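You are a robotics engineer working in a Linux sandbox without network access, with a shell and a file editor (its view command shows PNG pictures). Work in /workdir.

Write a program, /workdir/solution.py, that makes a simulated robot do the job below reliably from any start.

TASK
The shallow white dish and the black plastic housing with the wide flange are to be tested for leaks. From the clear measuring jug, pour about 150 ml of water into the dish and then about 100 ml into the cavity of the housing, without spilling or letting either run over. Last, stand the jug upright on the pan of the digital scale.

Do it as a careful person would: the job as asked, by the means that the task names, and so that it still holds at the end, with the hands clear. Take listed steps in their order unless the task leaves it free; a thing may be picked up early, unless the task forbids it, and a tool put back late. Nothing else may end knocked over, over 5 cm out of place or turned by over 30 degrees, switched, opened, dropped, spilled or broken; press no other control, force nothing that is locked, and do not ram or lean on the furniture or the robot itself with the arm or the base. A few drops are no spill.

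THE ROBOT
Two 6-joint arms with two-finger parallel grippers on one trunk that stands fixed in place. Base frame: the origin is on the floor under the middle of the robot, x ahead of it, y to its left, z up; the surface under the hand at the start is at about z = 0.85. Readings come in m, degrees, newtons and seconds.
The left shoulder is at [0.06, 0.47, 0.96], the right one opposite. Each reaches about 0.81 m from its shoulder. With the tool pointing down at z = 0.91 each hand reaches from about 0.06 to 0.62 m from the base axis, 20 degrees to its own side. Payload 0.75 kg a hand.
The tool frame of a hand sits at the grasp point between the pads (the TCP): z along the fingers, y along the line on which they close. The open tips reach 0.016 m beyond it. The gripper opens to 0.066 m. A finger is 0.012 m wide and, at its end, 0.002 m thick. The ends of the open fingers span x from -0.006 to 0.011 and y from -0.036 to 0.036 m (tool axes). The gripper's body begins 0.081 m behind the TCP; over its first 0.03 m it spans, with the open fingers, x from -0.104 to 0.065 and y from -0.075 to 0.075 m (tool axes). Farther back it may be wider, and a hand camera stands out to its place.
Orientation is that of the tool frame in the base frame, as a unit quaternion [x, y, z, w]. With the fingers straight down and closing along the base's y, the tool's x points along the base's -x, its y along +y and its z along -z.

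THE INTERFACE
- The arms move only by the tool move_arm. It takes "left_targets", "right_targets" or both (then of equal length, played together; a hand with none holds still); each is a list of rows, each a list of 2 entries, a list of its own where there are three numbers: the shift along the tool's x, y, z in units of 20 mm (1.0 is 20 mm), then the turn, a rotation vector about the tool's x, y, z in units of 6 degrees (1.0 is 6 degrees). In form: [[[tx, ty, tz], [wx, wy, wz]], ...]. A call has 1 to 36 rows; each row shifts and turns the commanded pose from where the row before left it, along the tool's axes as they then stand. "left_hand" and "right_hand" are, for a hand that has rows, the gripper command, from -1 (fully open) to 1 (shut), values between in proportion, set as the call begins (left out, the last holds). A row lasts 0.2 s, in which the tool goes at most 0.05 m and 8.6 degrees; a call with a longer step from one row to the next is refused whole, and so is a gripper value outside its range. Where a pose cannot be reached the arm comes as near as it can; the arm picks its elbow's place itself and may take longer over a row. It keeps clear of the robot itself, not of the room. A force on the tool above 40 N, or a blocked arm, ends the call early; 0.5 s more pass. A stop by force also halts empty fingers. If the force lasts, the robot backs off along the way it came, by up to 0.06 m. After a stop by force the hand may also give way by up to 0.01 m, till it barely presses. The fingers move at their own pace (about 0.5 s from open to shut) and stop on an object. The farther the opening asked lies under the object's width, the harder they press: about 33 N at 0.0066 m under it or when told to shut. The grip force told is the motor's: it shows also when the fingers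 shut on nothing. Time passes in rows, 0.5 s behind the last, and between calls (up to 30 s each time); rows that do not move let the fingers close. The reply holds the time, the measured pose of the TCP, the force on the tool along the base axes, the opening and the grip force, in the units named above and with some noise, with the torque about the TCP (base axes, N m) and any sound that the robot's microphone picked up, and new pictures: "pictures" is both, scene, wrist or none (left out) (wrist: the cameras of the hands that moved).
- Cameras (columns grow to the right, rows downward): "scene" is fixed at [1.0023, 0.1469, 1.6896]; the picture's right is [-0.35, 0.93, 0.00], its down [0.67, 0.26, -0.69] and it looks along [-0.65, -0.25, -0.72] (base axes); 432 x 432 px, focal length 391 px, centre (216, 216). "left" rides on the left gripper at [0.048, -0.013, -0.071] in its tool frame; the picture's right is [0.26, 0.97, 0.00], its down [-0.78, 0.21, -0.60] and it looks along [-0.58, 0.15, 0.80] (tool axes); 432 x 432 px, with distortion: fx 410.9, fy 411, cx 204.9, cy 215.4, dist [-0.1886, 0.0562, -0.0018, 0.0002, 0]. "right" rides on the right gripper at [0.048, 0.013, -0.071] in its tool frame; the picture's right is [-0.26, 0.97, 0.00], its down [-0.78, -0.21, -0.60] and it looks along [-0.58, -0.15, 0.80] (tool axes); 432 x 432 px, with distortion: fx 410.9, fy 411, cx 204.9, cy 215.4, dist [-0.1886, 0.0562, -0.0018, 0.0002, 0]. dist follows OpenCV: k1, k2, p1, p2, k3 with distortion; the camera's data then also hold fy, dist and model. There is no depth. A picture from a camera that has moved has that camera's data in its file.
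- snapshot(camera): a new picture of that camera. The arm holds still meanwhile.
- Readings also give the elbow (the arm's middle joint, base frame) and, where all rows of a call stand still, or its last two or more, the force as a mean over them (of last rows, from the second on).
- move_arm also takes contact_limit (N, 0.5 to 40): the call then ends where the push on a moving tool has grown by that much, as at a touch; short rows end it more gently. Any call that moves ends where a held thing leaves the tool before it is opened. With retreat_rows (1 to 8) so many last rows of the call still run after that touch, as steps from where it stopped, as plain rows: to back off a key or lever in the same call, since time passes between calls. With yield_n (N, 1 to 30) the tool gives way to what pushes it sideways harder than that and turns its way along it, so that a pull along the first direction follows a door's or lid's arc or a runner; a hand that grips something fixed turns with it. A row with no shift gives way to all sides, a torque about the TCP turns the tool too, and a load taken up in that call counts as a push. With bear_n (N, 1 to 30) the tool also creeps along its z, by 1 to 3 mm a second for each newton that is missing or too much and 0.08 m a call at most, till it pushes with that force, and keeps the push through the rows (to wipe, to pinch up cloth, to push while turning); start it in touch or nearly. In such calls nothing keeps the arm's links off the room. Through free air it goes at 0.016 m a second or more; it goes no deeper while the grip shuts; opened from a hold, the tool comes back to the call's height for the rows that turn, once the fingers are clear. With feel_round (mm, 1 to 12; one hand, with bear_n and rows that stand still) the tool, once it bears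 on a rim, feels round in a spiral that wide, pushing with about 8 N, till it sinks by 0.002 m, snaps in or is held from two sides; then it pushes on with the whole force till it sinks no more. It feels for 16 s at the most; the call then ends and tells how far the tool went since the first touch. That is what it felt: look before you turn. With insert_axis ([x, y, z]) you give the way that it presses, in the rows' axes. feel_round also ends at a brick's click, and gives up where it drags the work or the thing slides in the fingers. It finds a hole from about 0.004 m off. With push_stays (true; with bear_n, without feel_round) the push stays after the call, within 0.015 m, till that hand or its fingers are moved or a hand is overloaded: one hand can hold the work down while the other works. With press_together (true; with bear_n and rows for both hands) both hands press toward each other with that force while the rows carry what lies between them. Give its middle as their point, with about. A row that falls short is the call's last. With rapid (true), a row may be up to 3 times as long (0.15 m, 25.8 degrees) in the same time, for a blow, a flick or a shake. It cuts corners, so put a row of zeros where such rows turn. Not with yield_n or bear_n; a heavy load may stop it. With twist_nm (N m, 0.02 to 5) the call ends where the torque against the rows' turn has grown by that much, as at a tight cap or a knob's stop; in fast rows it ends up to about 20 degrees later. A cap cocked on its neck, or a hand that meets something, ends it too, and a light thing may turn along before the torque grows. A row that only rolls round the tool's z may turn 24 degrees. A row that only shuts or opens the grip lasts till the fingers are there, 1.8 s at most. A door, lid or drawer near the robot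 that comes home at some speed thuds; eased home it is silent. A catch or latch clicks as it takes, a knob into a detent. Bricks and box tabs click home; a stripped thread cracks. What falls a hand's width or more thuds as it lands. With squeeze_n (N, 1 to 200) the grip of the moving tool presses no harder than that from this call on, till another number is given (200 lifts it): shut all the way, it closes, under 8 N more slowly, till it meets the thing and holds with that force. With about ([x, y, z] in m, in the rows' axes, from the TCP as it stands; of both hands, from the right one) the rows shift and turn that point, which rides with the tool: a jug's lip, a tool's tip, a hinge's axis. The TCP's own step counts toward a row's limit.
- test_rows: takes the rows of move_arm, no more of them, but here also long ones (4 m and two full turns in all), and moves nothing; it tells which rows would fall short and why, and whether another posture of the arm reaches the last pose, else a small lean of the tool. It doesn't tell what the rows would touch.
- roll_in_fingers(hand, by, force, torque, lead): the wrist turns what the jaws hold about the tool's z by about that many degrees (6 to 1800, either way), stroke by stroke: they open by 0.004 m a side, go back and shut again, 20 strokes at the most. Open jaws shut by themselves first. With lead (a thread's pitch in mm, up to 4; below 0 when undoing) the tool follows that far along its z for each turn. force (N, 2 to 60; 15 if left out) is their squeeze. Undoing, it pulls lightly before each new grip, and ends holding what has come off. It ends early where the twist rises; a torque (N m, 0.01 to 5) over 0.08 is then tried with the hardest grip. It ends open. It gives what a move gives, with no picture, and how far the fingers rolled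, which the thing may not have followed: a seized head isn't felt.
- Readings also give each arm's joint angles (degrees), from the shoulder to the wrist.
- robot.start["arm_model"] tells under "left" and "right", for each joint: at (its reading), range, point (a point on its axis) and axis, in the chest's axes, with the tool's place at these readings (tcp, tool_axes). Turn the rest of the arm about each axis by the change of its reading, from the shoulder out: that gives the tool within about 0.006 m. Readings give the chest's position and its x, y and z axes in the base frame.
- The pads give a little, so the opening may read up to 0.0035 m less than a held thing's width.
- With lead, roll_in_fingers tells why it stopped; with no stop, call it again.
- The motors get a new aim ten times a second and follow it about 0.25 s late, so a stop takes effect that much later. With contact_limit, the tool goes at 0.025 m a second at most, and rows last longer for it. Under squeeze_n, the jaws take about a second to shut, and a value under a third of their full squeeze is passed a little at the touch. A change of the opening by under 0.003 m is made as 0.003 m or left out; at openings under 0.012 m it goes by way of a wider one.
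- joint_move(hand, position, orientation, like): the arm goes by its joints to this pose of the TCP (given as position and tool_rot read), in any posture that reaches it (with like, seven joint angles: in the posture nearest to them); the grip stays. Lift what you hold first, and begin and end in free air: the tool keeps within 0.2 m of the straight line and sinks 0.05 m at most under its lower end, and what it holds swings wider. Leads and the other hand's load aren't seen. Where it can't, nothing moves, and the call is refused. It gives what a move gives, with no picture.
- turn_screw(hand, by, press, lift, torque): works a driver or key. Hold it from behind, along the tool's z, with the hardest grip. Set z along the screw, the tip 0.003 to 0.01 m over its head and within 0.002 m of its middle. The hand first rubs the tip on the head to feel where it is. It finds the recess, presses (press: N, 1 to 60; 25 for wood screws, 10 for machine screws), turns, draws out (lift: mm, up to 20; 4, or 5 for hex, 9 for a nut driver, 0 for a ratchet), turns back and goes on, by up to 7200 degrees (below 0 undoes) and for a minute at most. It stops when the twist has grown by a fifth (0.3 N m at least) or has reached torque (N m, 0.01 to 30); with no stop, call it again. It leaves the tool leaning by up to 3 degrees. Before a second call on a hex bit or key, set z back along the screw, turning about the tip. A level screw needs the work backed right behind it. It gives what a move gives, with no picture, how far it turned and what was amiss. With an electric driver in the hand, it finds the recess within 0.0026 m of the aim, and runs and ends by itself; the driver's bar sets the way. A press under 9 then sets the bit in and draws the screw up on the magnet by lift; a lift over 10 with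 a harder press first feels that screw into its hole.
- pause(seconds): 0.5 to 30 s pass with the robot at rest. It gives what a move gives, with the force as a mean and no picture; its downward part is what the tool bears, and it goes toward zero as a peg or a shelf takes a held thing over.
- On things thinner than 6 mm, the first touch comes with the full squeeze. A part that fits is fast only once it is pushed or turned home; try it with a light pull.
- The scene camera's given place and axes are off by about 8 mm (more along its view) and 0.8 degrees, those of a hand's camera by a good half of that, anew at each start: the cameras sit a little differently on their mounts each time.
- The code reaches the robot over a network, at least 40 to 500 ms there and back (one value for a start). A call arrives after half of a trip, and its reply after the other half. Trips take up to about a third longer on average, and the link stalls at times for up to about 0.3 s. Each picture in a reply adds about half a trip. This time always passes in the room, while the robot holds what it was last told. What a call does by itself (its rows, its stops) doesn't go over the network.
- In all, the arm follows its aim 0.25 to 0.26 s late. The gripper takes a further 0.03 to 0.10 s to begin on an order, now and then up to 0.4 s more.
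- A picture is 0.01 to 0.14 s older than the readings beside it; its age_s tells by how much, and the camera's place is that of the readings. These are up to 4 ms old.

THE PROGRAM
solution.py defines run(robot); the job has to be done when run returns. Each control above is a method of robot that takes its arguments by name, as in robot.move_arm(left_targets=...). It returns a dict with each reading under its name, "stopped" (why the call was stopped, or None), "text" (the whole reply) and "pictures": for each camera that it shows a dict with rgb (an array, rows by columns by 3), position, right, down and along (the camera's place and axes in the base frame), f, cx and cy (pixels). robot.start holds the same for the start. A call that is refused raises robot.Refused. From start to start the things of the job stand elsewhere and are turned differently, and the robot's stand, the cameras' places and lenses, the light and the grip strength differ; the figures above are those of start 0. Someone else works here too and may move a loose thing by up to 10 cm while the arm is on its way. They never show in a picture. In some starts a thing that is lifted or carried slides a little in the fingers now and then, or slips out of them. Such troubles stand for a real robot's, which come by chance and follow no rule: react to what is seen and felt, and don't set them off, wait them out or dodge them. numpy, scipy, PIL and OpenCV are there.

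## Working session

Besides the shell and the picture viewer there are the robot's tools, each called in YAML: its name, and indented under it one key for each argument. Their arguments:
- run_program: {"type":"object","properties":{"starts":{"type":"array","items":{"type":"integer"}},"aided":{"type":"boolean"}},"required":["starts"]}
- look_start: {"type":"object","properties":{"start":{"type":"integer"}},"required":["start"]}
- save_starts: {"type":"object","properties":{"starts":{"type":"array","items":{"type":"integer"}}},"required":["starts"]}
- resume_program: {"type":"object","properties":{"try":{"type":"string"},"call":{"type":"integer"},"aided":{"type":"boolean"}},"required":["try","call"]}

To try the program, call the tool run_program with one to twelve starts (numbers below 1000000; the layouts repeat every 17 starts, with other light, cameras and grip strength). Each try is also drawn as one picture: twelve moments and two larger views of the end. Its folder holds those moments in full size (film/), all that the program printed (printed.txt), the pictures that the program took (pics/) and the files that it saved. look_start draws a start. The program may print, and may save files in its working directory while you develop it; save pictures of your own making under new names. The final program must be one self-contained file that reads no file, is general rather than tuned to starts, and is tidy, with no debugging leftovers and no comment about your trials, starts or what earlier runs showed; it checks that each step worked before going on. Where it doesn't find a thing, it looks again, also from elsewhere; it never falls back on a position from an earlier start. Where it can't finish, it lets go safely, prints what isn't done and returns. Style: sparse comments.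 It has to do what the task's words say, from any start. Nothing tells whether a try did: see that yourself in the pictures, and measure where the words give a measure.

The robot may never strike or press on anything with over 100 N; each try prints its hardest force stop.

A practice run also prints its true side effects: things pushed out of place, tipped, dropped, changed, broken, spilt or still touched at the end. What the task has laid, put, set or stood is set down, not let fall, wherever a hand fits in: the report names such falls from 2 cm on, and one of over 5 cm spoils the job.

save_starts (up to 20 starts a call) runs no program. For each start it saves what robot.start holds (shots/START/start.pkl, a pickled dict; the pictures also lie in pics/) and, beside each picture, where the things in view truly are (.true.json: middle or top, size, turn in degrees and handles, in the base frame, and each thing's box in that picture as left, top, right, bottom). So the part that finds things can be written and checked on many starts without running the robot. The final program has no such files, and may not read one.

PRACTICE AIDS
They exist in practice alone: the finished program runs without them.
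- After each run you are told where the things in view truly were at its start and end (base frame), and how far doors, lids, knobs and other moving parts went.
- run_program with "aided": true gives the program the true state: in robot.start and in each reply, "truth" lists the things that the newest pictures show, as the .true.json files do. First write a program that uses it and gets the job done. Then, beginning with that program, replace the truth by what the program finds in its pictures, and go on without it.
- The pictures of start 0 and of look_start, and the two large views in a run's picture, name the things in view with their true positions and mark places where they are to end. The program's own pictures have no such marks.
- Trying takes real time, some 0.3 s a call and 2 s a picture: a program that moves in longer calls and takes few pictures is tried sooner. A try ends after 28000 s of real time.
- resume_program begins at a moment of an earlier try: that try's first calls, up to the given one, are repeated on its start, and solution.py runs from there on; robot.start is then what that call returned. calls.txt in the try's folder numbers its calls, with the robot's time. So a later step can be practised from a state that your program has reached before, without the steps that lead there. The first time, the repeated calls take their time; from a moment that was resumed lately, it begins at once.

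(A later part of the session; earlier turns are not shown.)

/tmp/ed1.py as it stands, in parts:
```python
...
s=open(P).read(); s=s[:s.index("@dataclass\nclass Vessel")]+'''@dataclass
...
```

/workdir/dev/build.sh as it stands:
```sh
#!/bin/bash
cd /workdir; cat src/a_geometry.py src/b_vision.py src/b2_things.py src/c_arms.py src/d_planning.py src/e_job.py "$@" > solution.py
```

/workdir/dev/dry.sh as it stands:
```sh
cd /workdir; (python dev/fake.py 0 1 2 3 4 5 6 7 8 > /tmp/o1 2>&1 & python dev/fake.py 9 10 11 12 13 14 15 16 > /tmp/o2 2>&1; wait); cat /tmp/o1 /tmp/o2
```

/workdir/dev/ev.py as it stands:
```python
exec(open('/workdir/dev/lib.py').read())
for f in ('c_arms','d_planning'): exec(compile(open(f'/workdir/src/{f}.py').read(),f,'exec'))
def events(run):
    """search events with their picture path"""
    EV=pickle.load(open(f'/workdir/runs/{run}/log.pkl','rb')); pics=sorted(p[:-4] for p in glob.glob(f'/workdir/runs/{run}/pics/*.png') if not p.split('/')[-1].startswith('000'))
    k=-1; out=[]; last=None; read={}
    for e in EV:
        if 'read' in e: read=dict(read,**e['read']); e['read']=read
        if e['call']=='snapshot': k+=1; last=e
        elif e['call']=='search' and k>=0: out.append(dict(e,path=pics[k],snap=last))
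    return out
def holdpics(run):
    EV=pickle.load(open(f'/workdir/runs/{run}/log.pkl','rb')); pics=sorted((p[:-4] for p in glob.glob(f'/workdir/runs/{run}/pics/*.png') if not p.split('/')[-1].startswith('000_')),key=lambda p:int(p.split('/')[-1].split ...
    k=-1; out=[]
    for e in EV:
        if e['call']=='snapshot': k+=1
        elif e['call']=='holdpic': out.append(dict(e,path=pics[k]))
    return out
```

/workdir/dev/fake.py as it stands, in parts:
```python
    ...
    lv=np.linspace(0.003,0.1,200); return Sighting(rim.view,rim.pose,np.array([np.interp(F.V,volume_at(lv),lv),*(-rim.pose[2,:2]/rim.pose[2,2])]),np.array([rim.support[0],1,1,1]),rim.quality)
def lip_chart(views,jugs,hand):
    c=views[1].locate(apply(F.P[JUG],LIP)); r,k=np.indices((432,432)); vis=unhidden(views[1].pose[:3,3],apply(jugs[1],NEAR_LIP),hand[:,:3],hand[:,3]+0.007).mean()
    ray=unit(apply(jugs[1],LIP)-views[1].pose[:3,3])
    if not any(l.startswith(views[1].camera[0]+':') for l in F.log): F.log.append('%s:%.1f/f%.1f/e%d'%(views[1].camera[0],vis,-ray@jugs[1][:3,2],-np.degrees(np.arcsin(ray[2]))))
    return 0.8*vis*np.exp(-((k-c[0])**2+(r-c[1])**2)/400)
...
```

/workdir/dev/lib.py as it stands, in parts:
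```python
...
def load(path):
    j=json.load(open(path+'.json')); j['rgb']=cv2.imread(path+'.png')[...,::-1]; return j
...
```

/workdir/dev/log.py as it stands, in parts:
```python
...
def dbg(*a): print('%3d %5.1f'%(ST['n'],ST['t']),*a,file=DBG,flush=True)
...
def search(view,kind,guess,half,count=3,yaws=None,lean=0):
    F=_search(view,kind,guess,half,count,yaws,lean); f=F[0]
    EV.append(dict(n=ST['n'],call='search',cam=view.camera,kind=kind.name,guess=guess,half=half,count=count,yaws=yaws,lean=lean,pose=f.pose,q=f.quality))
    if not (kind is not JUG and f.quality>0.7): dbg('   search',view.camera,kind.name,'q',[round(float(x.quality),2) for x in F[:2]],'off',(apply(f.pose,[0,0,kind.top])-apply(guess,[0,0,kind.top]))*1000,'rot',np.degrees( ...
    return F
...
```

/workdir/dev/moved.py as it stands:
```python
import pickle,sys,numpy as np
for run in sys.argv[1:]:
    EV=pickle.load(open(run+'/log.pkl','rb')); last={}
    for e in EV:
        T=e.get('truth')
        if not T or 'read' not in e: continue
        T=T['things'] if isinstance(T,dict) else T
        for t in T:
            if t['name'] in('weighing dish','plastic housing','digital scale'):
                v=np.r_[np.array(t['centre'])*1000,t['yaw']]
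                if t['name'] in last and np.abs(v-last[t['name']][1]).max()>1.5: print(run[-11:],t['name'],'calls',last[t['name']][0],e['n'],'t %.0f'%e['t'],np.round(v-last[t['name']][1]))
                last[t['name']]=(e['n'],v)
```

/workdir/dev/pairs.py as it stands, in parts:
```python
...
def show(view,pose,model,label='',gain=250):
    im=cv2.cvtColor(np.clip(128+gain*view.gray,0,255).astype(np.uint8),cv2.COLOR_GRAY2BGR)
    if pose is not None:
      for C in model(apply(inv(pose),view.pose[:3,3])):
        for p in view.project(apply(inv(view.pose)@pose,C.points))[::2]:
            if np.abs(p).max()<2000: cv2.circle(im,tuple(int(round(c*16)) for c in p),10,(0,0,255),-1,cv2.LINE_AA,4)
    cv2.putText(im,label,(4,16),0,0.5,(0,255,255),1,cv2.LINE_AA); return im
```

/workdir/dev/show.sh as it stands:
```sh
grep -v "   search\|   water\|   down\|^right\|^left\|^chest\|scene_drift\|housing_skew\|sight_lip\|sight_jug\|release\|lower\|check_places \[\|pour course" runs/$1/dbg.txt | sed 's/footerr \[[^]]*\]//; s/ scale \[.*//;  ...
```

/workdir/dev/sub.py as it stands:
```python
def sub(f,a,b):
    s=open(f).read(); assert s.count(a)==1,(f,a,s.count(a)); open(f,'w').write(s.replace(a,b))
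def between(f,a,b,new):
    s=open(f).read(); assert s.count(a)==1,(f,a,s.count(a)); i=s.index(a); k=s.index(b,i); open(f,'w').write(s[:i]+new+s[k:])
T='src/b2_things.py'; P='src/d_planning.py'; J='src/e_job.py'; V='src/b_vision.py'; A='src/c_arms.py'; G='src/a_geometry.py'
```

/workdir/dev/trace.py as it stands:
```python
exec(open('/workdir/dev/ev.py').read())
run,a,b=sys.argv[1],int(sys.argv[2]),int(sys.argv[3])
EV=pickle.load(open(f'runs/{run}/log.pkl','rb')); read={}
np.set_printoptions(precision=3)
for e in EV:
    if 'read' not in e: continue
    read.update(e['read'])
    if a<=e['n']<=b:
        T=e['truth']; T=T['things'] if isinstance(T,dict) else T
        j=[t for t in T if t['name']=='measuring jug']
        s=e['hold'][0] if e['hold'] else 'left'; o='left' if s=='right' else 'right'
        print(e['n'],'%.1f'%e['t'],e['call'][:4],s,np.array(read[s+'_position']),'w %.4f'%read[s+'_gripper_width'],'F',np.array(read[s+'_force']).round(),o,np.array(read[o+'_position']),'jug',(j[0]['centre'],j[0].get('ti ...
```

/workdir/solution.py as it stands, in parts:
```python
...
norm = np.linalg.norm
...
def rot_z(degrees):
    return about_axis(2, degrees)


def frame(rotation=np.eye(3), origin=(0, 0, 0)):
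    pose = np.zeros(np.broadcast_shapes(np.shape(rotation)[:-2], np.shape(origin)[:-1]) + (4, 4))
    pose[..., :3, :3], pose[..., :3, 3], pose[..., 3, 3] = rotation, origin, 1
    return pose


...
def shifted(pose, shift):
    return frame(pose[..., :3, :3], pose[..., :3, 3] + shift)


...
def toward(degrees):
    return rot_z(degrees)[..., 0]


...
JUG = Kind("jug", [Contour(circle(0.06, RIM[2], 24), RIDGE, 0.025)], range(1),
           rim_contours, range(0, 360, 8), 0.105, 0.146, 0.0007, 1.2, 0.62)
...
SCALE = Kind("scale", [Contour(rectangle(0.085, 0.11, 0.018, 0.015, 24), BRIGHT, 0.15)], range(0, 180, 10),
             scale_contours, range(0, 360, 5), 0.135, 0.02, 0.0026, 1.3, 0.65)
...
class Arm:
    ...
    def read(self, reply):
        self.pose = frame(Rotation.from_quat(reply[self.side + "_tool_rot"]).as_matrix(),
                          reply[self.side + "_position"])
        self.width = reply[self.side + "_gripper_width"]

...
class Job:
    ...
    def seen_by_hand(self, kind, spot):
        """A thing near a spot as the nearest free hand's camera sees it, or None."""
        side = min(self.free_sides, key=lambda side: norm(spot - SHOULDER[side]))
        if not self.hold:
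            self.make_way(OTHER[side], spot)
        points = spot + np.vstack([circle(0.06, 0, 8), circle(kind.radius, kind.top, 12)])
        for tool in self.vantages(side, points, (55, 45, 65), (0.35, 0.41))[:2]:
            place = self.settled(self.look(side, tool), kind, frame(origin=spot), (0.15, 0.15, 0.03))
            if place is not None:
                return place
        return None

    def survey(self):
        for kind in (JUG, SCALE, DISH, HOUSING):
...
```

```bash
cd /workdir && sed -i 's/^def lip_chart(views,jugs,hand):/def finger_height(fits,grip): return 0.0\ndef lip_chart(views,jugs,hand):/' dev/fake.py && cat > /tmp/mv.py <<'EOF'
import pickle,sys,glob,numpy as np
for run in sorted(glob.glob('runs/01[248]_*')+glob.glob('runs/02[45]_*')):
    EV=pickle.load(open(run+'/log.pkl','rb')); last={}
    for e in EV:
        T=e.get('truth')
        if not T or 'read' not in e: continue
        T=T['things'] if isinstance(T,dict) else T
        for t in T:
            if t['name'] in('weighing dish','plastic housing','digital scale','measuring jug'):
                v=np.r_[np.array(t['centre'])*1000,t['yaw']]
                if t['name']=='measuring jug' and (e['hold'] or last.get('held')): last['held']=1; continue
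                if t['name'] in last and np.abs(v-last[t['name']][1])[:2].max()>14: print(run[-11:],t['name'],'calls',last[t['name']][0],e['n'],'t %.0f'%e['t'],np.round(v-last[t['name']][1]),int(run.split('start')[1])%17)
                last[t['name']]=(e['n'],v)
EOF
python /tmp/mv.py; sh dev/dry.sh | grep -o "^[0-9]* \|NOROUTE\|\[[a-z_/]* [-0-9.@]*\]\|Not done.*\|again[^|]*\|Done.\|LIMIT\|cpu.*" | tr '\n' ' '
```

```text
/012_start3 weighing dish calls 28 29 t 65 [  9. -24.   0.   4.] 3
014_start28 weighing dish calls 31 32 t 65 [-31.  15.   0.  -1.] 11
014_start28 weighing dish calls 49 50 t 92 [-21.   8.   0.  -7.] 11
025_start73 weighing dish calls 18 19 t 49 [  9. -29.   0.  14.] 5
025_start79 measuring jug calls 8 9 t 20 [ 19.  -2.   3. -17.] 11
0  Done. cpu 6 1  Done. cpu 7 2  Done. cpu 6 3  [look/measure -0.01@0] Done. cpu 7 4  Done. cpu 6 5  Done. cpu 6 6  Done. cpu 7 7  Done. cpu 5 8  Done. cpu 5 9  Done. cpu 6 10  [look/measure -0.92@0] Done. cpu 6 11  [look/measure -1.29@0] Done. cpu 6 12  Done. cpu 6 13  Done. cpu 8 14  Done. cpu 8 15  Done. cpu 6 16  Done. cpu 6 
```

```bash
cd /workdir && head -24 runs/025_start79/dbg.txt | cut -c1-200; python dev/trace.py 025_start79 5 11 | cut -c1-190; ls runs/025_start79/pics | head -12
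```

```text
  0   0.0    search scene jug q [0.68, 0.23] off [ -71.1 -346.9   -9.1] rot [   0.2    0.1 -113.8]
  0   0.0 survey [('jug', array([-1. ,  7.8])), ('scale', array([-0.5,  9.1])), ('dish', array([-5.5,  5.5])), ('housing', array([-1.4,  7. ]))]
  2   6.3    search right jug q [0.94, 0.94] off [ 22.2 -15.3   8.3] rot [ 2.5 -3.8  5.2]
  2   6.3    water V 322.4 slope [-0. -0.] sup [99. 88. 52. 92.]
  2   6.3 sight_jug (True, array([20.2, -2.8]), 'z 847.3')
  3   6.3    search scene jug q [0.67, 0.28] off [-29.8   2.8  -9.3] rot [-0.   0.2 -5.4]
  3   6.3 scene_drift [-19.7  11.6   0. ]
  6  13.1    search scene jug q [0.7, 0.28] off [-30.    2.5  -9.8] rot [-0.   0.3 -4.9]
  6  13.1 scene_drift [-19.3  11.7   0. ]
 10  22.9 pick ('right', -35, 12) read tilt 3.1 w 0.0041 | true tilt 3 rot [ -0.1   4.1 -20.9] liperr [ 23.8 -17.4  11.3] footerr [5.8 4.3 7.4] scale [18.9 -2.6] dish [13.9 -6.2] housing [18.  -4.7]
 14  33.8    search left jug q [0.79, 0.77] off [-7.9 -9.3 -0.7] rot [ -1.5  -0.7 -25.2]
 14  33.8    water V 312.8 slope [-0.5  2.2] sup [ 78. 100.  55.  96.]
 16  38.1    search left jug q [0.58, 0.57] off [-8.7 -8.8  1.4] rot [ -1.6   0.4 -23.9]
 16  38.1    water V 310.1 slope [-0.6  1.5] sup [61. 93. 55. 96.]
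 18  43.0    search left jug q [0.73, 0.72] off [-9.9 -5.6 -4. ] rot [ -2.4  -0.3 -25.4]
 18  43.0    water V 308.7 slope [0.7 4.6] sup [ 74.  96.  72. 100.]
 18  43.0 measure V=310.1 read tilt 2.8 w 0.0038 | true tilt 3 rot [0.6 2.2 1.4] liperr [-2.8  1.  -7.7] footerr [  0.    6.8 -10.5] grip [ 8.8 22.5 -0. ] [ -2.8   1.  -24.7]
 18  43.0 plan course 130 off [-41.  -24.9] merit 0.56 onset 59.1 goal 67.2 lag -5.0
 20  50.4 check_places [13.9 -6.2] read tilt 47.7 w 0.0036 | true tilt 42 rot [-0.8  5.8  0.5] liperr [ 7.5  1.2 -4.6] footerr [  2.7   4.1 -19.9]
 25  57.9 lookout None
 28  68.5   TOP read tilt 62.1 w 0.0036 | true tilt 56 rot [-0.1  6.4  0.6] liperr [ 4.2 -2.  -6.4] footerr [  3.8  -0.4 -24.2] mouth ahead/left [ 10.5 -38.1] lipz 97 q [ 40.   27.1  73.1 -63.6  69.5 
 33  80.1    search left jug q [0.78, 0.62] off [ 3.5  2.2 -0.3] rot [-4.5  4.4 -0.9]
 33  80.1    water V 306.3 slope [4.9 6.6] sup [ 75. 100.  64.  96.]
 35  84.1    search left jug q [0.63, 0.58] off [4.6 6.2 1.6] rot [-4.7  5.2 -0.4]
5 13.1 move left [0.3   0.47  1.158] w 0.0660 F [-0.  1.  0.] right [ 0.399 -0.445  1.039] jug ([0.417, -0.421, 0.922], 0, [0.85, 0.995])
6 13.1 snap left [0.3   0.47  1.158] w 0.0660 F [-0.  1.  0.] right [ 0.399 -0.445  1.039] jug ([0.417, -0.421, 0.922], 0, [0.85, 0.995])
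7 17.0 move left [0.3   0.47  1.158] w 0.0660 F [ 0.  1. -0.] right [ 0.399 -0.447  0.973] jug ([0.417, -0.421, 0.922], 0, [0.85, 0.995])
8 18.2 move left [0.3   0.469 1.158] w 0.0660 F [-1.  0.  0.] right [ 0.398 -0.445  0.964] jug ([0.417, -0.421, 0.922], 0, [0.85, 0.995])
9 20.2 move left [0.3   0.469 1.158] w 0.0660 F [-0.  1. -1.] right [ 0.398 -0.445  0.962] jug ([0.436, -0.423, 0.925], 5, [0.845, 1.005])
10 22.9 move right [ 0.397 -0.446  1.009] w 0.0041 F [  1.   1. -14.] left [0.3   0.469 1.158] jug ([0.433, -0.424, 0.969], 3, [0.892, 1.045])
11 28.1 move right [ 0.111 -0.06   0.99 ] w 0.0038 F [  1. -17. -10.] left [0.3   0.469 1.158] jug ([0.115, -0.018, 0.933], 2, [0.858, 1.008])
000_left.json
000_left.png
000_right.json
000_right.png
000_scene.json
000_scene.png
003_right.json
003_right.png
004_scene.json
004_scene.png
007_scene.json
007_scene.png
```

```bash
cd /workdir && cat > /tmp/sj.py <<'EOF'
import re,glob,numpy as np
R=[]
for run in sorted(glob.glob('runs/018_*')+glob.glob('runs/02[45]_*')):
    prior=None; first=1
    for l in open(run+'/dbg.txt'):
        f=lambda s:np.array([float(x) for x in s.replace(',',' ').split()])
        m=re.search(r"survey \[\('jug', array\(\[([^]]*)\]",l) or re.search(r" release \[([^]]*)\]",l) or re.search(r"find \('jug', array\(\[([^]]*)\]",l)
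        if m: prior=f(m.group(1))
        m=re.search(r"sight_jug \(True, array\(\[([^]]*)\]",l)
        if m and prior is not None:
            e=f(m.group(1)); R.append((first,*prior,*e)); prior=None; first=0
R=np.array(R); n=np.linalg.norm
for k in (1,0):
    r=R[R[:,0]==k]; print('first' if k else 'later',len(r))
    for w in (0,0.25,0.4,0.5,1): print('  prior weight',w,np.percentile(n(w*r[:,1:3]+(1-w)*r[:,3:5],axis=1),[50,75,90,100]).round(1))
    print('  mean sight err',r[:,3:5].mean(0).round(1))
EOF
python /tmp/sj.py
```

```text
first 27
  prior weight 0 [ 7.8 10.9 12.7 20.4]
  prior weight 0.25 [ 6.3  8.2 11.  14.9]
  prior weight 0.4 [ 6.6  8.8 10.3 17. ]
  prior weight 0.5 [ 6.9  9.5 10.2 19.4]
  prior weight 1 [13.9 15.9 18.4 33.5]
  mean sight err [ 1.6 -1.1]
later 72
  prior weight 0 [ 8.7 10.5 13.9 22.4]
  prior weight 0.25 [ 7.1  9.1 11.1 18.4]
  prior weight 0.4 [ 6.3  8.8 10.4 16.1]
  prior weight 0.5 [ 6.3  9.   9.9 14.9]
  prior weight 1 [ 8.7 10.6 13.6 22.6]
  mean sight err [ 2.7 -0.1]
```

```bash
cd /workdir && cat > /tmp/e6.py <<'EOF'
exec(open('dev/sub.py').read())
sub(J,'''            if place is not None:
                self.places[JUG] = place
                return True
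''','''            if place is not None:
                apart = (known - place)[:3, 3] * [1, 1, 0]
                self.places[JUG] = shifted(place, 0.3 * apart * (norm(apart) < 0.035))
                return True
''')
EOF
python /tmp/e6.py; cat > dev/stale.py <<'EOF'


# ---- dev: stale beliefs, as if the things had been moved since they were seen
def stale(j,kind):
    rng=ST.setdefault('rng',np.random.default_rng(int(abs(j.robot.start['pictures']['scene']['position'][0])*1e6)))
    for _ in range(50):
        d=toward(rng.uniform(0,360))*rng.uniform(0.05,0.1); p=j.places[kind][:3,3]+d
        if 0.31<p[0]<0.6 and all(norm((p-q[:3,3])[:2])>0.17 for k,q in j.places.items() if k is not kind): break
    j.places[kind]=shifted(j.places[kind]@frame(rot_z(rng.uniform(-25,25)*(kind is not SCALE))),d); dbg('STALE',kind.name,1000*d)
_survey=Job.survey
def survey(j): _survey(j); stale(j,JUG)
Job.survey=survey
_fill=Job.fill
def fill(j,v): stale(j,v.kind); _fill(j,v)
Job.fill=fill
_sos=Job.stand_on_scale
def sos(j): stale(j,SCALE); _sos(j)
Job.stand_on_scale=sos
EOF
sh dev/build.sh dev/log.py && python -c "import ast;ast.parse(open('solution.py').read())"
```

```text
(no output)
```

run_program:
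  starts: [73,74,90,91,97,96,99,100]
  aided: true

```text
start 73: the program ran to its end; ended at 422 s after 221 calls; force stops 0; side effects: spilled 6 ml or g; something was spilt; picture: runs/026_start73/film.png
truly, at the start (base frame, m): measuring jug middle [0.364, -0.319, 0.922], turned -81.0 degrees; weighing dish middle [0.57, -0.125, 0.861], turned -18.0 degrees; plastic housing middle [0.37, 0.298, 0.9], turned -46.0 degrees; digital scale pan top [0.325, -0.029, 0.868], turned 0.0 degrees; digital scale middle [0.325, -0.047, 0.859], turned 0.0 degrees; digital scale tare button middle [0.38, -0.133, 0.869], slid to -0.0 (shut 0.0, open 0.002)
truly, at the end (base frame, m): measuring jug middle [0.327, -0.031, 0.94], turned 103.0 degrees; weighing dish middle [0.57, -0.125, 0.861], turned -18.0 degrees; plastic housing middle [0.37, 0.298, 0.9], turned -46.0 degrees; digital scale tare button middle [0.38, -0.133, 0.869], slid to -0.0 (shut 0.0, open 0.002)
truly, parts that move: digital scale tare button slides from 0 (shut) to 2 (open) mm: -0 at the start, -0 to -0 on the way, -0 at the end; last chain link turns from -4 (shut) to 46 (open) degrees: -0 at the start, -0 to -0 on the way, -0 at the end; twelfth chain link turns from -4 (shut) to 46 (open) degrees: -0 at the start, -0 to -0 on the way, -0 at the end; eleventh chain link turns from -4 (shut) to 46 (open) degrees: -0 at the start, -0 to -0 on the way, -0 at the end; tenth chain link turns from -4 (shut) to 46 (open) degrees: 0 at the start, 0 to 0 on the way, 0 at the end; first chain link turns from -4 (shut) to 46 (open) degrees: 1.5 at the start, 1.5 to 1.5 on the way, 1.5 at the end; ninth chain link turns from -4 (shut) to 46 (open) degrees: 0 at the start,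 0 to 0 on the way, 0 at the end; eighth chain link turns from -4 (shut) to 46 (open) degrees: 0 at the start, 0 to 0 on the way, 0 at the end
dish: 150 ml
housing: 100 ml
Done.

start 74: the program ran to its end; ended at 427 s after 214 calls; force stops 0; side effects: none; picture: runs/026_start74/film.png
truly, at the start (base frame, m): measuring jug middle [0.382, -0.427, 0.922], turned -87.0 degrees; weighing dish middle [0.563, -0.099, 0.861], turned 170.0 degrees; plastic housing middle [0.355, 0.13, 0.9], turned -85.0 degrees; digital scale pan top [0.325, -0.093, 0.868], turned 0.0 degrees; digital scale tare button middle [0.38, -0.197, 0.869], slid to -0.0 (shut 0.0, open 0.002); round part middle [0.349, 0.691, 0.884], turned -150.0 degrees; digital scale middle [0.325, -0.111, 0.859], turned 0.0 degrees; round part middle [0.516, 0.691, 0.884], turned -160.0 degrees; infeed tray middle [0.43, 0.773, 0.862], turned -90.0 degrees
truly, at the end (base frame, m): measuring jug middle [0.336, -0.091, 0.94], turned 12.0 degrees; weighing dish middle [0.563, -0.099, 0.861], turned 170.0 degrees; plastic housing middle [0.355, 0.13, 0.9], turned -85.0 degrees; digital scale pan top [0.325, -0.093, 0.868], turned 0.0 degrees; digital scale tare button middle [0.38, -0.197, 0.869], slid to -0.0 (shut 0.0, open 0.002); round part middle [0.349, 0.691, 0.884], turned -150.0 degrees; digital scale middle [0.325, -0.111, 0.859], turned 0.0 degrees
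truly, parts that move: digital scale tare button slides from 0 (shut) to 2 (open) mm: -0 at the start, -0 to -0 on the way, -0 at the end; gauge button slides from 0 (shut) to 4 (open) mm: -0 at the start, -0 to -0 on the way, -0 at the end; left stake button slides from 0 (shut) to 4 (open) mm: -0 at the start, -0 to -0 on the way, -0 at the end; read button slides from 0 (shut) to 4 (open) mm: -0 at the start, -0 to -0 on the way, -0 at the end; clamp switch turns from 0 (shut) to 60 (open) degrees: 0 at the start, 0 to 0 on the way, 0 at the end; twelfth chain link turns from -4 (shut) to 46 (open) degrees: -0 at the start, -0 to -0 on the way, -0 at the end; last chain link turns from -4 (shut) to 46 (open) degrees: -0 at the start, -0 to -0 on the way, -0 at the end; first chain link turns from -4 (shut) to 46 (open) degrees: 1.5 at the start, 1.5 to 1.5 on the way, 1.5 at the end
dish: 179 ml
again: the water level could not be read
housing: 103 ml
Done.

start 90: the program ran to its end; ended at 317 s after 172 calls; force stops 0; side effects: none; picture: runs/026_start90/film.png
truly, at the start (base frame, m): measuring jug middle [0.364, -0.318, 0.922], turned -81.0 degrees; weighing dish middle [0.57, -0.125, 0.861], turned -17.0 degrees; plastic housing middle [0.37, 0.298, 0.9], turned -46.0 degrees; digital scale pan top [0.325, -0.029, 0.868], turned 0.0 degrees; digital scale tare button middle [0.38, -0.133, 0.869], slid to -0.0 (shut 0.0, open 0.002); digital scale middle [0.325, -0.047, 0.859], turned 0.0 degrees
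truly, at the end (base frame, m): measuring jug middle [0.335, -0.025, 0.94], turned 105.0 degrees; weighing dish middle [0.57, -0.125, 0.861], turned -18.0 degrees; plastic housing middle [0.37, 0.298, 0.9], turned -46.0 degrees; digital scale pan top [0.325, -0.029, 0.868], turned 0.0 degrees; digital scale tare button middle [0.38, -0.133, 0.869], slid to -0.0 (shut 0.0, open 0.002)
truly, parts that move: digital scale tare button slides from 0 (shut) to 2 (open) mm: -0 at the start, -0 to -0 on the way, -0 at the end; gauge button slides from 0 (shut) to 4 (open) mm: -0 at the start, -0 to -0 on the way, -0 at the end; twelfth chain link turns from -4 (shut) to 46 (open) degrees: -0 at the start, -0 to -0 on the way, -0 at the end; last chain link turns from -4 (shut) to 46 (open) degrees: -0 at the start, -0 to -0 on the way, -0 at the end; eleventh chain link turns from -4 (shut) to 46 (open) degrees: -0 at the start, -0 to -0 on the way, -0 at the end; first chain link turns from -4 (shut) to 46 (open) degrees: 1.5 at the start, 1.5 to 1.5 on the way, 1.5 at the end; ninth chain link turns from -4 (shut) to 46 (open) degrees: 0 at the start, 0 to 0 on the way, 0 at the end; second chain link turns from -4 (shut) to 46 (open) degrees: -1.7 at the start, -1.7 to -1.7 on the way, -1.7 at the end
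dish: 145 ml
housing: 96 ml
Done.

start 91: the program ran to its end; ended at 376 s after 188 calls; force stops 0; side effects: none; picture: runs/026_start91/film.png
truly, at the start (base frame, m): measuring jug middle [0.382, -0.427, 0.922], turned -87.0 degrees; weighing dish middle [0.563, -0.099, 0.861], turned 170.0 degrees; plastic housing middle [0.355, 0.13, 0.9], turned -85.0 degrees; digital scale pan top [0.325, -0.093, 0.868], turned 0.0 degrees; digital scale tare button middle [0.38, -0.197, 0.869], slid to -0.0 (shut 0.0, open 0.002); round part middle [0.349, 0.691, 0.884], turned -150.0 degrees; digital scale middle [0.325, -0.111, 0.859], turned 0.0 degrees; round part middle [0.516, 0.691, 0.884], turned -160.0 degrees; infeed tray middle [0.43, 0.773, 0.862], turned -90.0 degrees
truly, at the end (base frame, m): measuring jug middle [0.334, -0.087, 0.94], turned 11.0 degrees; weighing dish middle [0.563, -0.099, 0.861], turned 170.0 degrees; plastic housing middle [0.355, 0.13, 0.9], turned -85.0 degrees; digital scale tare button middle [0.38, -0.197, 0.869], slid to -0.0 (shut 0.0, open 0.002); round part middle [0.349, 0.691, 0.884], turned -150.0 degrees; digital scale middle [0.325, -0.111, 0.859], turned 0.0 degrees
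truly, parts that move: digital scale tare button slides from 0 (shut) to 2 (open) mm: -0 at the start, -0 to -0 on the way, -0 at the end; last chain link turns from -4 (shut) to 46 (open) degrees: -0 at the start, -0 to -0 on the way, -0 at the end; twelfth chain link turns from -4 (shut) to 46 (open) degrees: -0 at the start, -0 to -0 on the way, -0 at the end; eleventh chain link turns from -4 (shut) to 46 (open) degrees: -0 at the start, -0 to -0 on the way, -0 at the end; tenth chain link turns from -4 (shut) to 46 (open) degrees: 0 at the start, 0 to 0 on the way, 0 at the end; ninth chain link turns from -4 (shut) to 46 (open) degrees: 0 at the start, 0 to 0 on the way, 0 at the end; first chain link turns from -4 (shut) to 46 (open) degrees: 1.5 at the start, 1.5 to 1.5 on the way, 1.5 at the end; eighth chain link turns from -4 (shut) to 46 (open) degrees: 0 at the start, 0 to 0 on the way, 0 at the end
dish: 153 ml
housing: 95 ml
Done.

start 97: the program ran to its end; ended at 603 s after 309 calls; force stops 0; side effects: none; picture: runs/026_start97/film.png
truly, at the start (base frame, m): measuring jug middle [0.43, -0.274, 0.922], turned -148.0 degrees; weighing dish middle [0.511, -0.027, 0.861], turned -90.0 degrees; plastic housing middle [0.397, 0.226, 0.9], turned 156.0 degrees; digital scale pan top [0.325, -0.014, 0.868], turned 0.0 degrees; digital scale tare button middle [0.38, -0.118, 0.869], slid to -0.0 (shut 0.0, open 0.002); digital scale middle [0.325, -0.032, 0.859], turned 0.0 degrees
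truly, at the end (base frame, m): measuring jug middle [0.338, -0.014, 0.94], turned -73.0 degrees; weighing dish middle [0.511, -0.027, 0.861], turned -90.0 degrees; plastic housing middle [0.397, 0.226, 0.9], turned 156.0 degrees; digital scale pan top [0.325, -0.014, 0.868], turned 0.0 degrees; digital scale tare button middle [0.38, -0.118, 0.869], slid to -0.0 (shut 0.0, open 0.002)
truly, parts that move: digital scale tare button slides from 0 (shut) to 2 (open) mm: -0 at the start, -0 to -0 on the way, -0 at the end; first chain link turns from -4 (shut) to 46 (open) degrees: 1.5 at the start, 1.5 to 1.5 on the way, 1.5 at the end; eleventh chain link turns from -4 (shut) to 46 (open) degrees: -0 at the start, -0 to -0 on the way, -0 at the end; twelfth chain link turns from -4 (shut) to 46 (open) degrees: -0 at the start, -0 to -0 on the way, -0 at the end; tenth chain link turns from -4 (shut) to 46 (open) degrees: 0 at the start, 0 to 0 on the way, 0 at the end; second chain link turns from -4 (shut) to 46 (open) degrees: -1.7 at the start, -1.7 to -1.7 on the way, -1.7 at the end; last chain link turns from -4 (shut) to 46 (open) degrees: -0 at the start, -0 to -0 on the way, -0 at the end; ninth chain link turns from -4 (shut) to 46 (open) degrees: 0 at the start, 0 to 0 on the way, 0 at the end
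dish: 147 ml
housing: 89 ml
Done.

start 96: the program ran to its end; ended at 434 s after 235 calls; force stops 0; side effects: none; picture: runs/026_start96/film.png
truly, at the start (base frame, m): measuring jug middle [0.417, -0.421, 0.922], turned -114.0 degrees; weighing dish middle [0.562, -0.151, 0.861], turned 89.0 degrees; plastic housing middle [0.458, 0.076, 0.9], turned -175.0 degrees; digital scale pan top [0.325, -0.13, 0.868], turned 0.0 degrees; digital scale tare button middle [0.38, -0.234, 0.869], slid to -0.0 (shut 0.0, open 0.002); digital scale middle [0.325, -0.148, 0.859], turned 0.0 degrees
truly, at the end (base frame, m): measuring jug middle [0.325, -0.118, 0.94], turned 22.0 degrees; weighing dish middle [0.562, -0.151, 0.861], turned 89.0 degrees; plastic housing middle [0.458, 0.076, 0.9], turned -175.0 degrees; digital scale tare button middle [0.38, -0.234, 0.869], slid to -0.0 (shut 0.0, open 0.002); digital scale middle [0.325, -0.148, 0.859], turned 0.0 degrees
truly, parts that move: digital scale tare button slides from 0 (shut) to 2 (open) mm: -0 at the start, -0 to -0 on the way, -0 at the end; last chain link turns from -4 (shut) to 46 (open) degrees: -0 at the start, -0 to -0 on the way, -0 at the end; twelfth chain link turns from -4 (shut) to 46 (open) degrees: -0 at the start, -0 to -0 on the way, -0 at the end; eleventh chain link turns from -4 (shut) to 46 (open) degrees: -0 at the start, -0 to -0 on the way, -0 at the end; first chain link turns from -4 (shut) to 46 (open) degrees: 1.5 at the start, 1.5 to 1.5 on the way, 1.5 at the end; tenth chain link turns from -4 (shut) to 46 (open) degrees: 0 at the start, 0 to 0 on the way, 0 at the end; gauge button slides from 0 (shut) to 4 (open) mm: -0 at the start,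 -0 to -0 on the way, -0 at the end; left stake button slides from 0 (shut) to 4 (open) mm: -0 at the start, -0 to -0 on the way, -0 at the end
dish: 155 ml
housing: 98 ml
Done.

start 99: the program ran to its end; ended at 296 s after 159 calls; force stops 0; side effects: jug is still touched; picture: runs/026_start99/film.png
truly, at the start (base frame, m): measuring jug middle [0.38, -0.4, 0.922], turned -72.0 degrees; weighing dish middle [0.638, -0.21, 0.861], turned 119.0 degrees; plastic housing middle [0.366, 0.224, 0.9], turned -58.0 degrees; digital scale pan top [0.325, -0.138, 0.868], turned 0.0 degrees; digital scale tare button middle [0.38, -0.242, 0.869], slid to -0.0 (shut 0.0, open 0.002); digital scale middle [0.325, -0.156, 0.859], turned 0.0 degrees
truly, at the end (base frame, m): measuring jug middle [0.128, 0.012, 0.905], turned 51.0 degrees; weighing dish middle [0.638, -0.21, 0.861], turned 119.0 degrees; plastic housing middle [0.366, 0.224, 0.9], turned -58.0 degrees; digital scale pan top [0.325, -0.138, 0.868], turned 0.0 degrees; round part middle [0.349, 0.591, 0.884], turned -150.0 degrees; digital scale tare button middle [0.38, -0.242, 0.869], slid to -0.0 (shut 0.0, open 0.002); digital scale middle [0.325, -0.156, 0.859], turned 0.0 degrees; infeed tray middle [0.43, 0.673, 0.862], turned -90.0 degrees
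truly, parts that move: digital scale tare button slides from 0 (shut) to 2 (open) mm: -0 at the start, -0 to -0 on the way, -0 at the end; last chain link turns from -4 (shut) to 46 (open) degrees: -0 at the start, -0 to -0 on the way, -0 at the end; twelfth chain link turns from -4 (shut) to 46 (open) degrees: -0 at the start, -0 to -0 on the way, -0 at the end; eleventh chain link turns from -4 (shut) to 46 (open) degrees: -0 at the start, -0 to -0 on the way, -0 at the end; tenth chain link turns from -4 (shut) to 46 (open) degrees: 0 at the start, 0 to 0 on the way, 0 at the end; first chain link turns from -4 (shut) to 46 (open) degrees: 1.5 at the start, 1.5 to 1.5 on the way, 1.5 at the end; second chain link turns from -4 (shut) to 46 (open) degrees: -1.7 at the start, -1.7 to -1.7 on the way, -1.7 at the end; third chain link turns from -4 (shut) to 46 (open) degrees: 44.4 at the start, 44.4 to 44.4 on the way, 44.4 at the end
dish: 227 ml
Not done (there is too little water): pouring into the housing, standing the jug on the scale

start 100: the program ran to its end; ended at 317 s after 171 calls; force stops 0; side effects: none; picture: runs/026_start100/film.png
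truly, at the start (base frame, m): measuring jug middle [0.399, -0.28, 0.922], turned -156.0 degrees; weighing dish middle [0.581, -0.032, 0.861], turned 179.0 degrees; plastic housing middle [0.358, 0.301, 0.9], turned 36.0 degrees; digital scale pan top [0.325, 0.043, 0.868], turned 0.0 degrees; digital scale tare button middle [0.38, -0.061, 0.869], slid to -0.0 (shut 0.0, open 0.002); digital scale middle [0.325, 0.025, 0.859], turned 0.0 degrees
truly, at the end (base frame, m): measuring jug middle [0.334, 0.059, 0.94], turned 57.0 degrees; weighing dish middle [0.581, -0.032, 0.861], turned 179.0 degrees; plastic housing middle [0.358, 0.301, 0.9], turned 36.0 degrees; digital scale pan top [0.325, 0.043, 0.868], turned 0.0 degrees; gauge button middle [0.54, -0.655, 0.915], slid to -0.0 (shut 0.0, open 0.004)
truly, parts that move: digital scale tare button slides from 0 (shut) to 2 (open) mm: -0 at the start, -0 to -0 on the way, -0 at the end; last chain link turns from -4 (shut) to 46 (open) degrees: -0 at the start, -0 to -0 on the way, -0 at the end; twelfth chain link turns from -4 (shut) to 46 (open) degrees: -0 at the start, -0 to -0 on the way, -0 at the end; eleventh chain link turns from -4 (shut) to 46 (open) degrees: -0 at the start, -0 to -0 on the way, -0 at the end; swing clamp turns from 0 (shut) to 90 (open) degrees: 0 at the start, 0 to 0 on the way, 0 at the end; tenth chain link turns from -4 (shut) to 46 (open) degrees: 0 at the start, 0 to 0 on the way, 0 at the end; ninth chain link turns from -4 (shut) to 46 (open) degrees: 0 at the start, 0 to 0 on the way, 0 at the end; first chain link turns from -4 (shut) to 46 (open) degrees: 1.5 at the start, 1.5 to 1.5 on the way, 1.5 at the end
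dish: 153 ml
housing: 104 ml
Done.
```

```bash
cd /workdir && cat > dev/brief.sh <<'EOF'
sh dev/show.sh $1 | grep "plan\|WATER\|TOP\|measure\|lookout\|pick\|finger\|FAILED\|lip_error\|STOP\|SOUND\|STALE\|find" | sed 's/ w 0.00[0-9]*//; s/ onset/ on/; s/^ *\([0-9]*\) [0-9.]* /\1 /; s/ grip \[.*//'
EOF
python dev/moved.py runs/026_*; for r in 99 74; do echo == $r; sh dev/brief.sh 026_start$r | head -24; done; grep "water V" runs/026_start99/dbg.txt | head -12 | cut -c1-100
```

```text
== 99
9 pick ('right', -57, 35) rt 3.3 tt 2 liperr [-2.8 -2.6 8.3] 
16 finger -9.5
16 measure V=316.7 rt 4.5 tt 4 liperr [ 1.1 -6.7 -8.7]
16 plan course 110 off [-45. -16.4] merit 0.25 on 58.7 goal 66.8 lag -5.0
22 lookout 2424
58 WATER 60.84 69 2338 0.092 rt 60.8 tt 58 
60 TOP rt 69.6 tt 67 liperr [ 1.1 -9.8 -2.3] mouth [ 15.5 -27.5] lipz 86
71 measure V=178.5 rt 1.2 tt 2 liperr [ 1.2 -6.2 -8.5]
91 pick ('right', -57, 35) rt 3.4 tt 1 liperr [ 0. -10.2 10.4] 
98 measure V=182.2 rt 1.9 tt 2 liperr [ 0.7 -6.8 -9.3]
98 plan course 110 off [-32.8 -11.9] merit 0.47 on 65.8 goal 66.9 lag 2.8
107 TOP rt 70.1 tt 74 liperr [ 4. -17.5 -11.6] mouth [ 18. -24.6] lipz 85
118 measure V=89.5 rt 6.2 tt 6 liperr [ 0.3 -5. -8.7]
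137 pick ('left', 35, 0) rt 0.8 tt 3 liperr [10.8 24.8 3.1] 
145 finger 8.5
145 measure V=82.3 rt 4.8 tt 3 liperr [0.3 9.4 7.4]
== 74
9 pick ('right', -57, 35) rt 2.4 tt 1 liperr [-24.5 -4.6 -1.7] 
16 finger 0.0
16 measure V=313.9 rt 2.4 tt 1 liperr [ -2.1 -21.6 -2.4]
16 plan course 140 off [0. 0.] merit 0.80 on 58.9 goal 67.0 lag -5.0
23 lookout None
26 TOP rt 62.3 tt 60 liperr [ 0. -19.4 -7.5] mouth [ 13. -10.5] lipz 104
35 measure V=293.5 rt 2.8 tt 3 liperr [ 3.3 -12.3 -1.3]
35 plan course 140 off [0. 0.] merit 0.70 on 59.8 goal 67.1 lag 2.5
45 TOP rt 69.6 tt 70 liperr [ 4.4 -21.9 -10.3] mouth [ 16.5 -11.8] lipz 82
54 measure V=135.0 rt 4.7 tt 4 liperr [ -4.7 -22.2 -1. ]
76 pick ('left', 35, 0) rt 0.8 tt 0 liperr [-2.6 -5.5 4.8] 
84 finger -9.5
84 measure V=129.1 rt 2.7 tt 0 liperr [ 1.6 -3.4 4.3]
84 plan course 230 off [0. 0.] merit 0.36 on 69.5 goal 80.4 lag -5.0
93 lip_error [6. 0. 6.] true [7.3 3.6 0.8]
98 lookout 2838
154 WATER 76.70 392 2851 1.745 rt 76.7 tt 70 lip
158 TOP rt 87.6 tt 81 liperr [ 0.3 -0.9 2.7] mouth [18.4 2.9] lipz 115
167 measure FAILED the water level could not be read
171 find ('housing', array([5. , 4.4]))
178 finger 7.0
178 measure V=25.9 rt 5.9 tt 6 liperr [ 2.1 -2.8 -3.5]
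200 pick ('right', -35, 0) rt 2.0 tt 5 liperr [ 15. -26.2 15.2] 
  2   6.1    water V 286.7 slope [ 0. -0.] sup [89.  0. 62.  0.]
 12  30.2    water V 324.0 slope [-1.8 -3.9] sup [ 69. 100.  50. 100.]
 14  34.0    water V 316.7 slope [-2.1 -3.6] sup [ 72. 100.  54. 100.]
 16  38.5    water V 307.9 slope [-4.1 -3.6] sup [57. 96. 55. 92.]
 67  96.8    water V 180.8 slope [ 0.8 -0.9] sup [ 70.  93.  55. 100.]
 67  96.8    water V 180.8 slope [ 0.8 -0.9] sup [ 70.  93.  55. 100.]
 69 101.3    water V 178.5 slope [ 1.8 -0.2] sup [ 64.  92.  51. 100.]
 69 101.3    water V 176.9 slope [1.9 0.1] sup [ 63.  92.  44. 100.]
 71 107.0    water V 167.1 slope [-1. -2.] sup [65. 96. 66. 71.]
 71 107.0    water V 167.1 slope [-1. -2.] sup [65. 96. 66. 71.]
 83 129.4    water V 172.6 slope [-0. -0.] sup [ 78.  43. 100.  88.]
 94 150.6    water V 184.2 slope [-0.8 -4. ] sup [ 58. 100.  56. 100.]
```

```bash
cd /workdir && for r in 73; do echo == $r; sh dev/brief.sh 026_start$r; done
```

```text
== 73
10 pick ('right', -35, 24) rt 2.7 tt 4 liperr [ -5.5 3.1 -36.7] 
18 finger 37.0
18 measure V=313.8 rt 10.3 tt 10 liperr [-4.7 6.3 -2.2]
39 pick ('right', -35, 24) rt 3.3 tt 6 liperr [-6.7 3. 5.4] 
47 finger -9.5
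47 measure V=299.7 rt 7.7 tt 6 liperr [-6.8 0.2 3.6]
47 plan course 140 off [-16.7 -11. ] merit 0.72 on 59.5 goal 68.0 lag -5.0
54 lookout 1981
84 WATER 60.50 7 2017 0.036 rt 60.5 tt 59 
87 TOP rt 69.3 tt 67 liperr [-3.4 -3.4 -3. ] mouth [ 0.8 -32.8] lipz 105
95 measure V=159.7 rt 0.2 tt 1 liperr [-6.3 4. -3. ]
95 plan course 140 off [-16.7 -11. ] merit 0.72 on 67.3 goal 68.1 lag 1.7
104 TOP rt 70.0 tt 68 liperr [ 1.8 -4.1 -9.1] mouth [ 6.2 -28.7] lipz 76
113 measure V=149.2 rt 3.6 tt 4 liperr [-8.6 2.6 0.1]
134 pick ('left', 35, 0) rt 1.7 tt 6 liperr [ 2.2 -5. -17.7] 
142 finger -2.0
142 measure V=147.9 rt 9.5 tt 10 liperr [ 7.6 -6.7 0.8]
142 plan course 250 off [0. 0.] merit 0.75 on 68.1 goal 77.6 lag -5.0
152 lip_error [ 16. -12. 14.] true [ 12.4 -10.2 16.2]
160 lip_error [ 16. -14. 16.] true [11.4 -8.4 14.6]
164 lookout 2083
194 WATER 68.32 327 2047 1.568 rt 68.3 tt 68 
198 TOP rt 78.1 tt 78 liperr [ 11.9 -15.4 19.4] mouth [5.6 5.3] lipz 120
207 measure V=48.2 rt 0.8 tt 2 liperr [ 9.3 -7.3 0.9]
```

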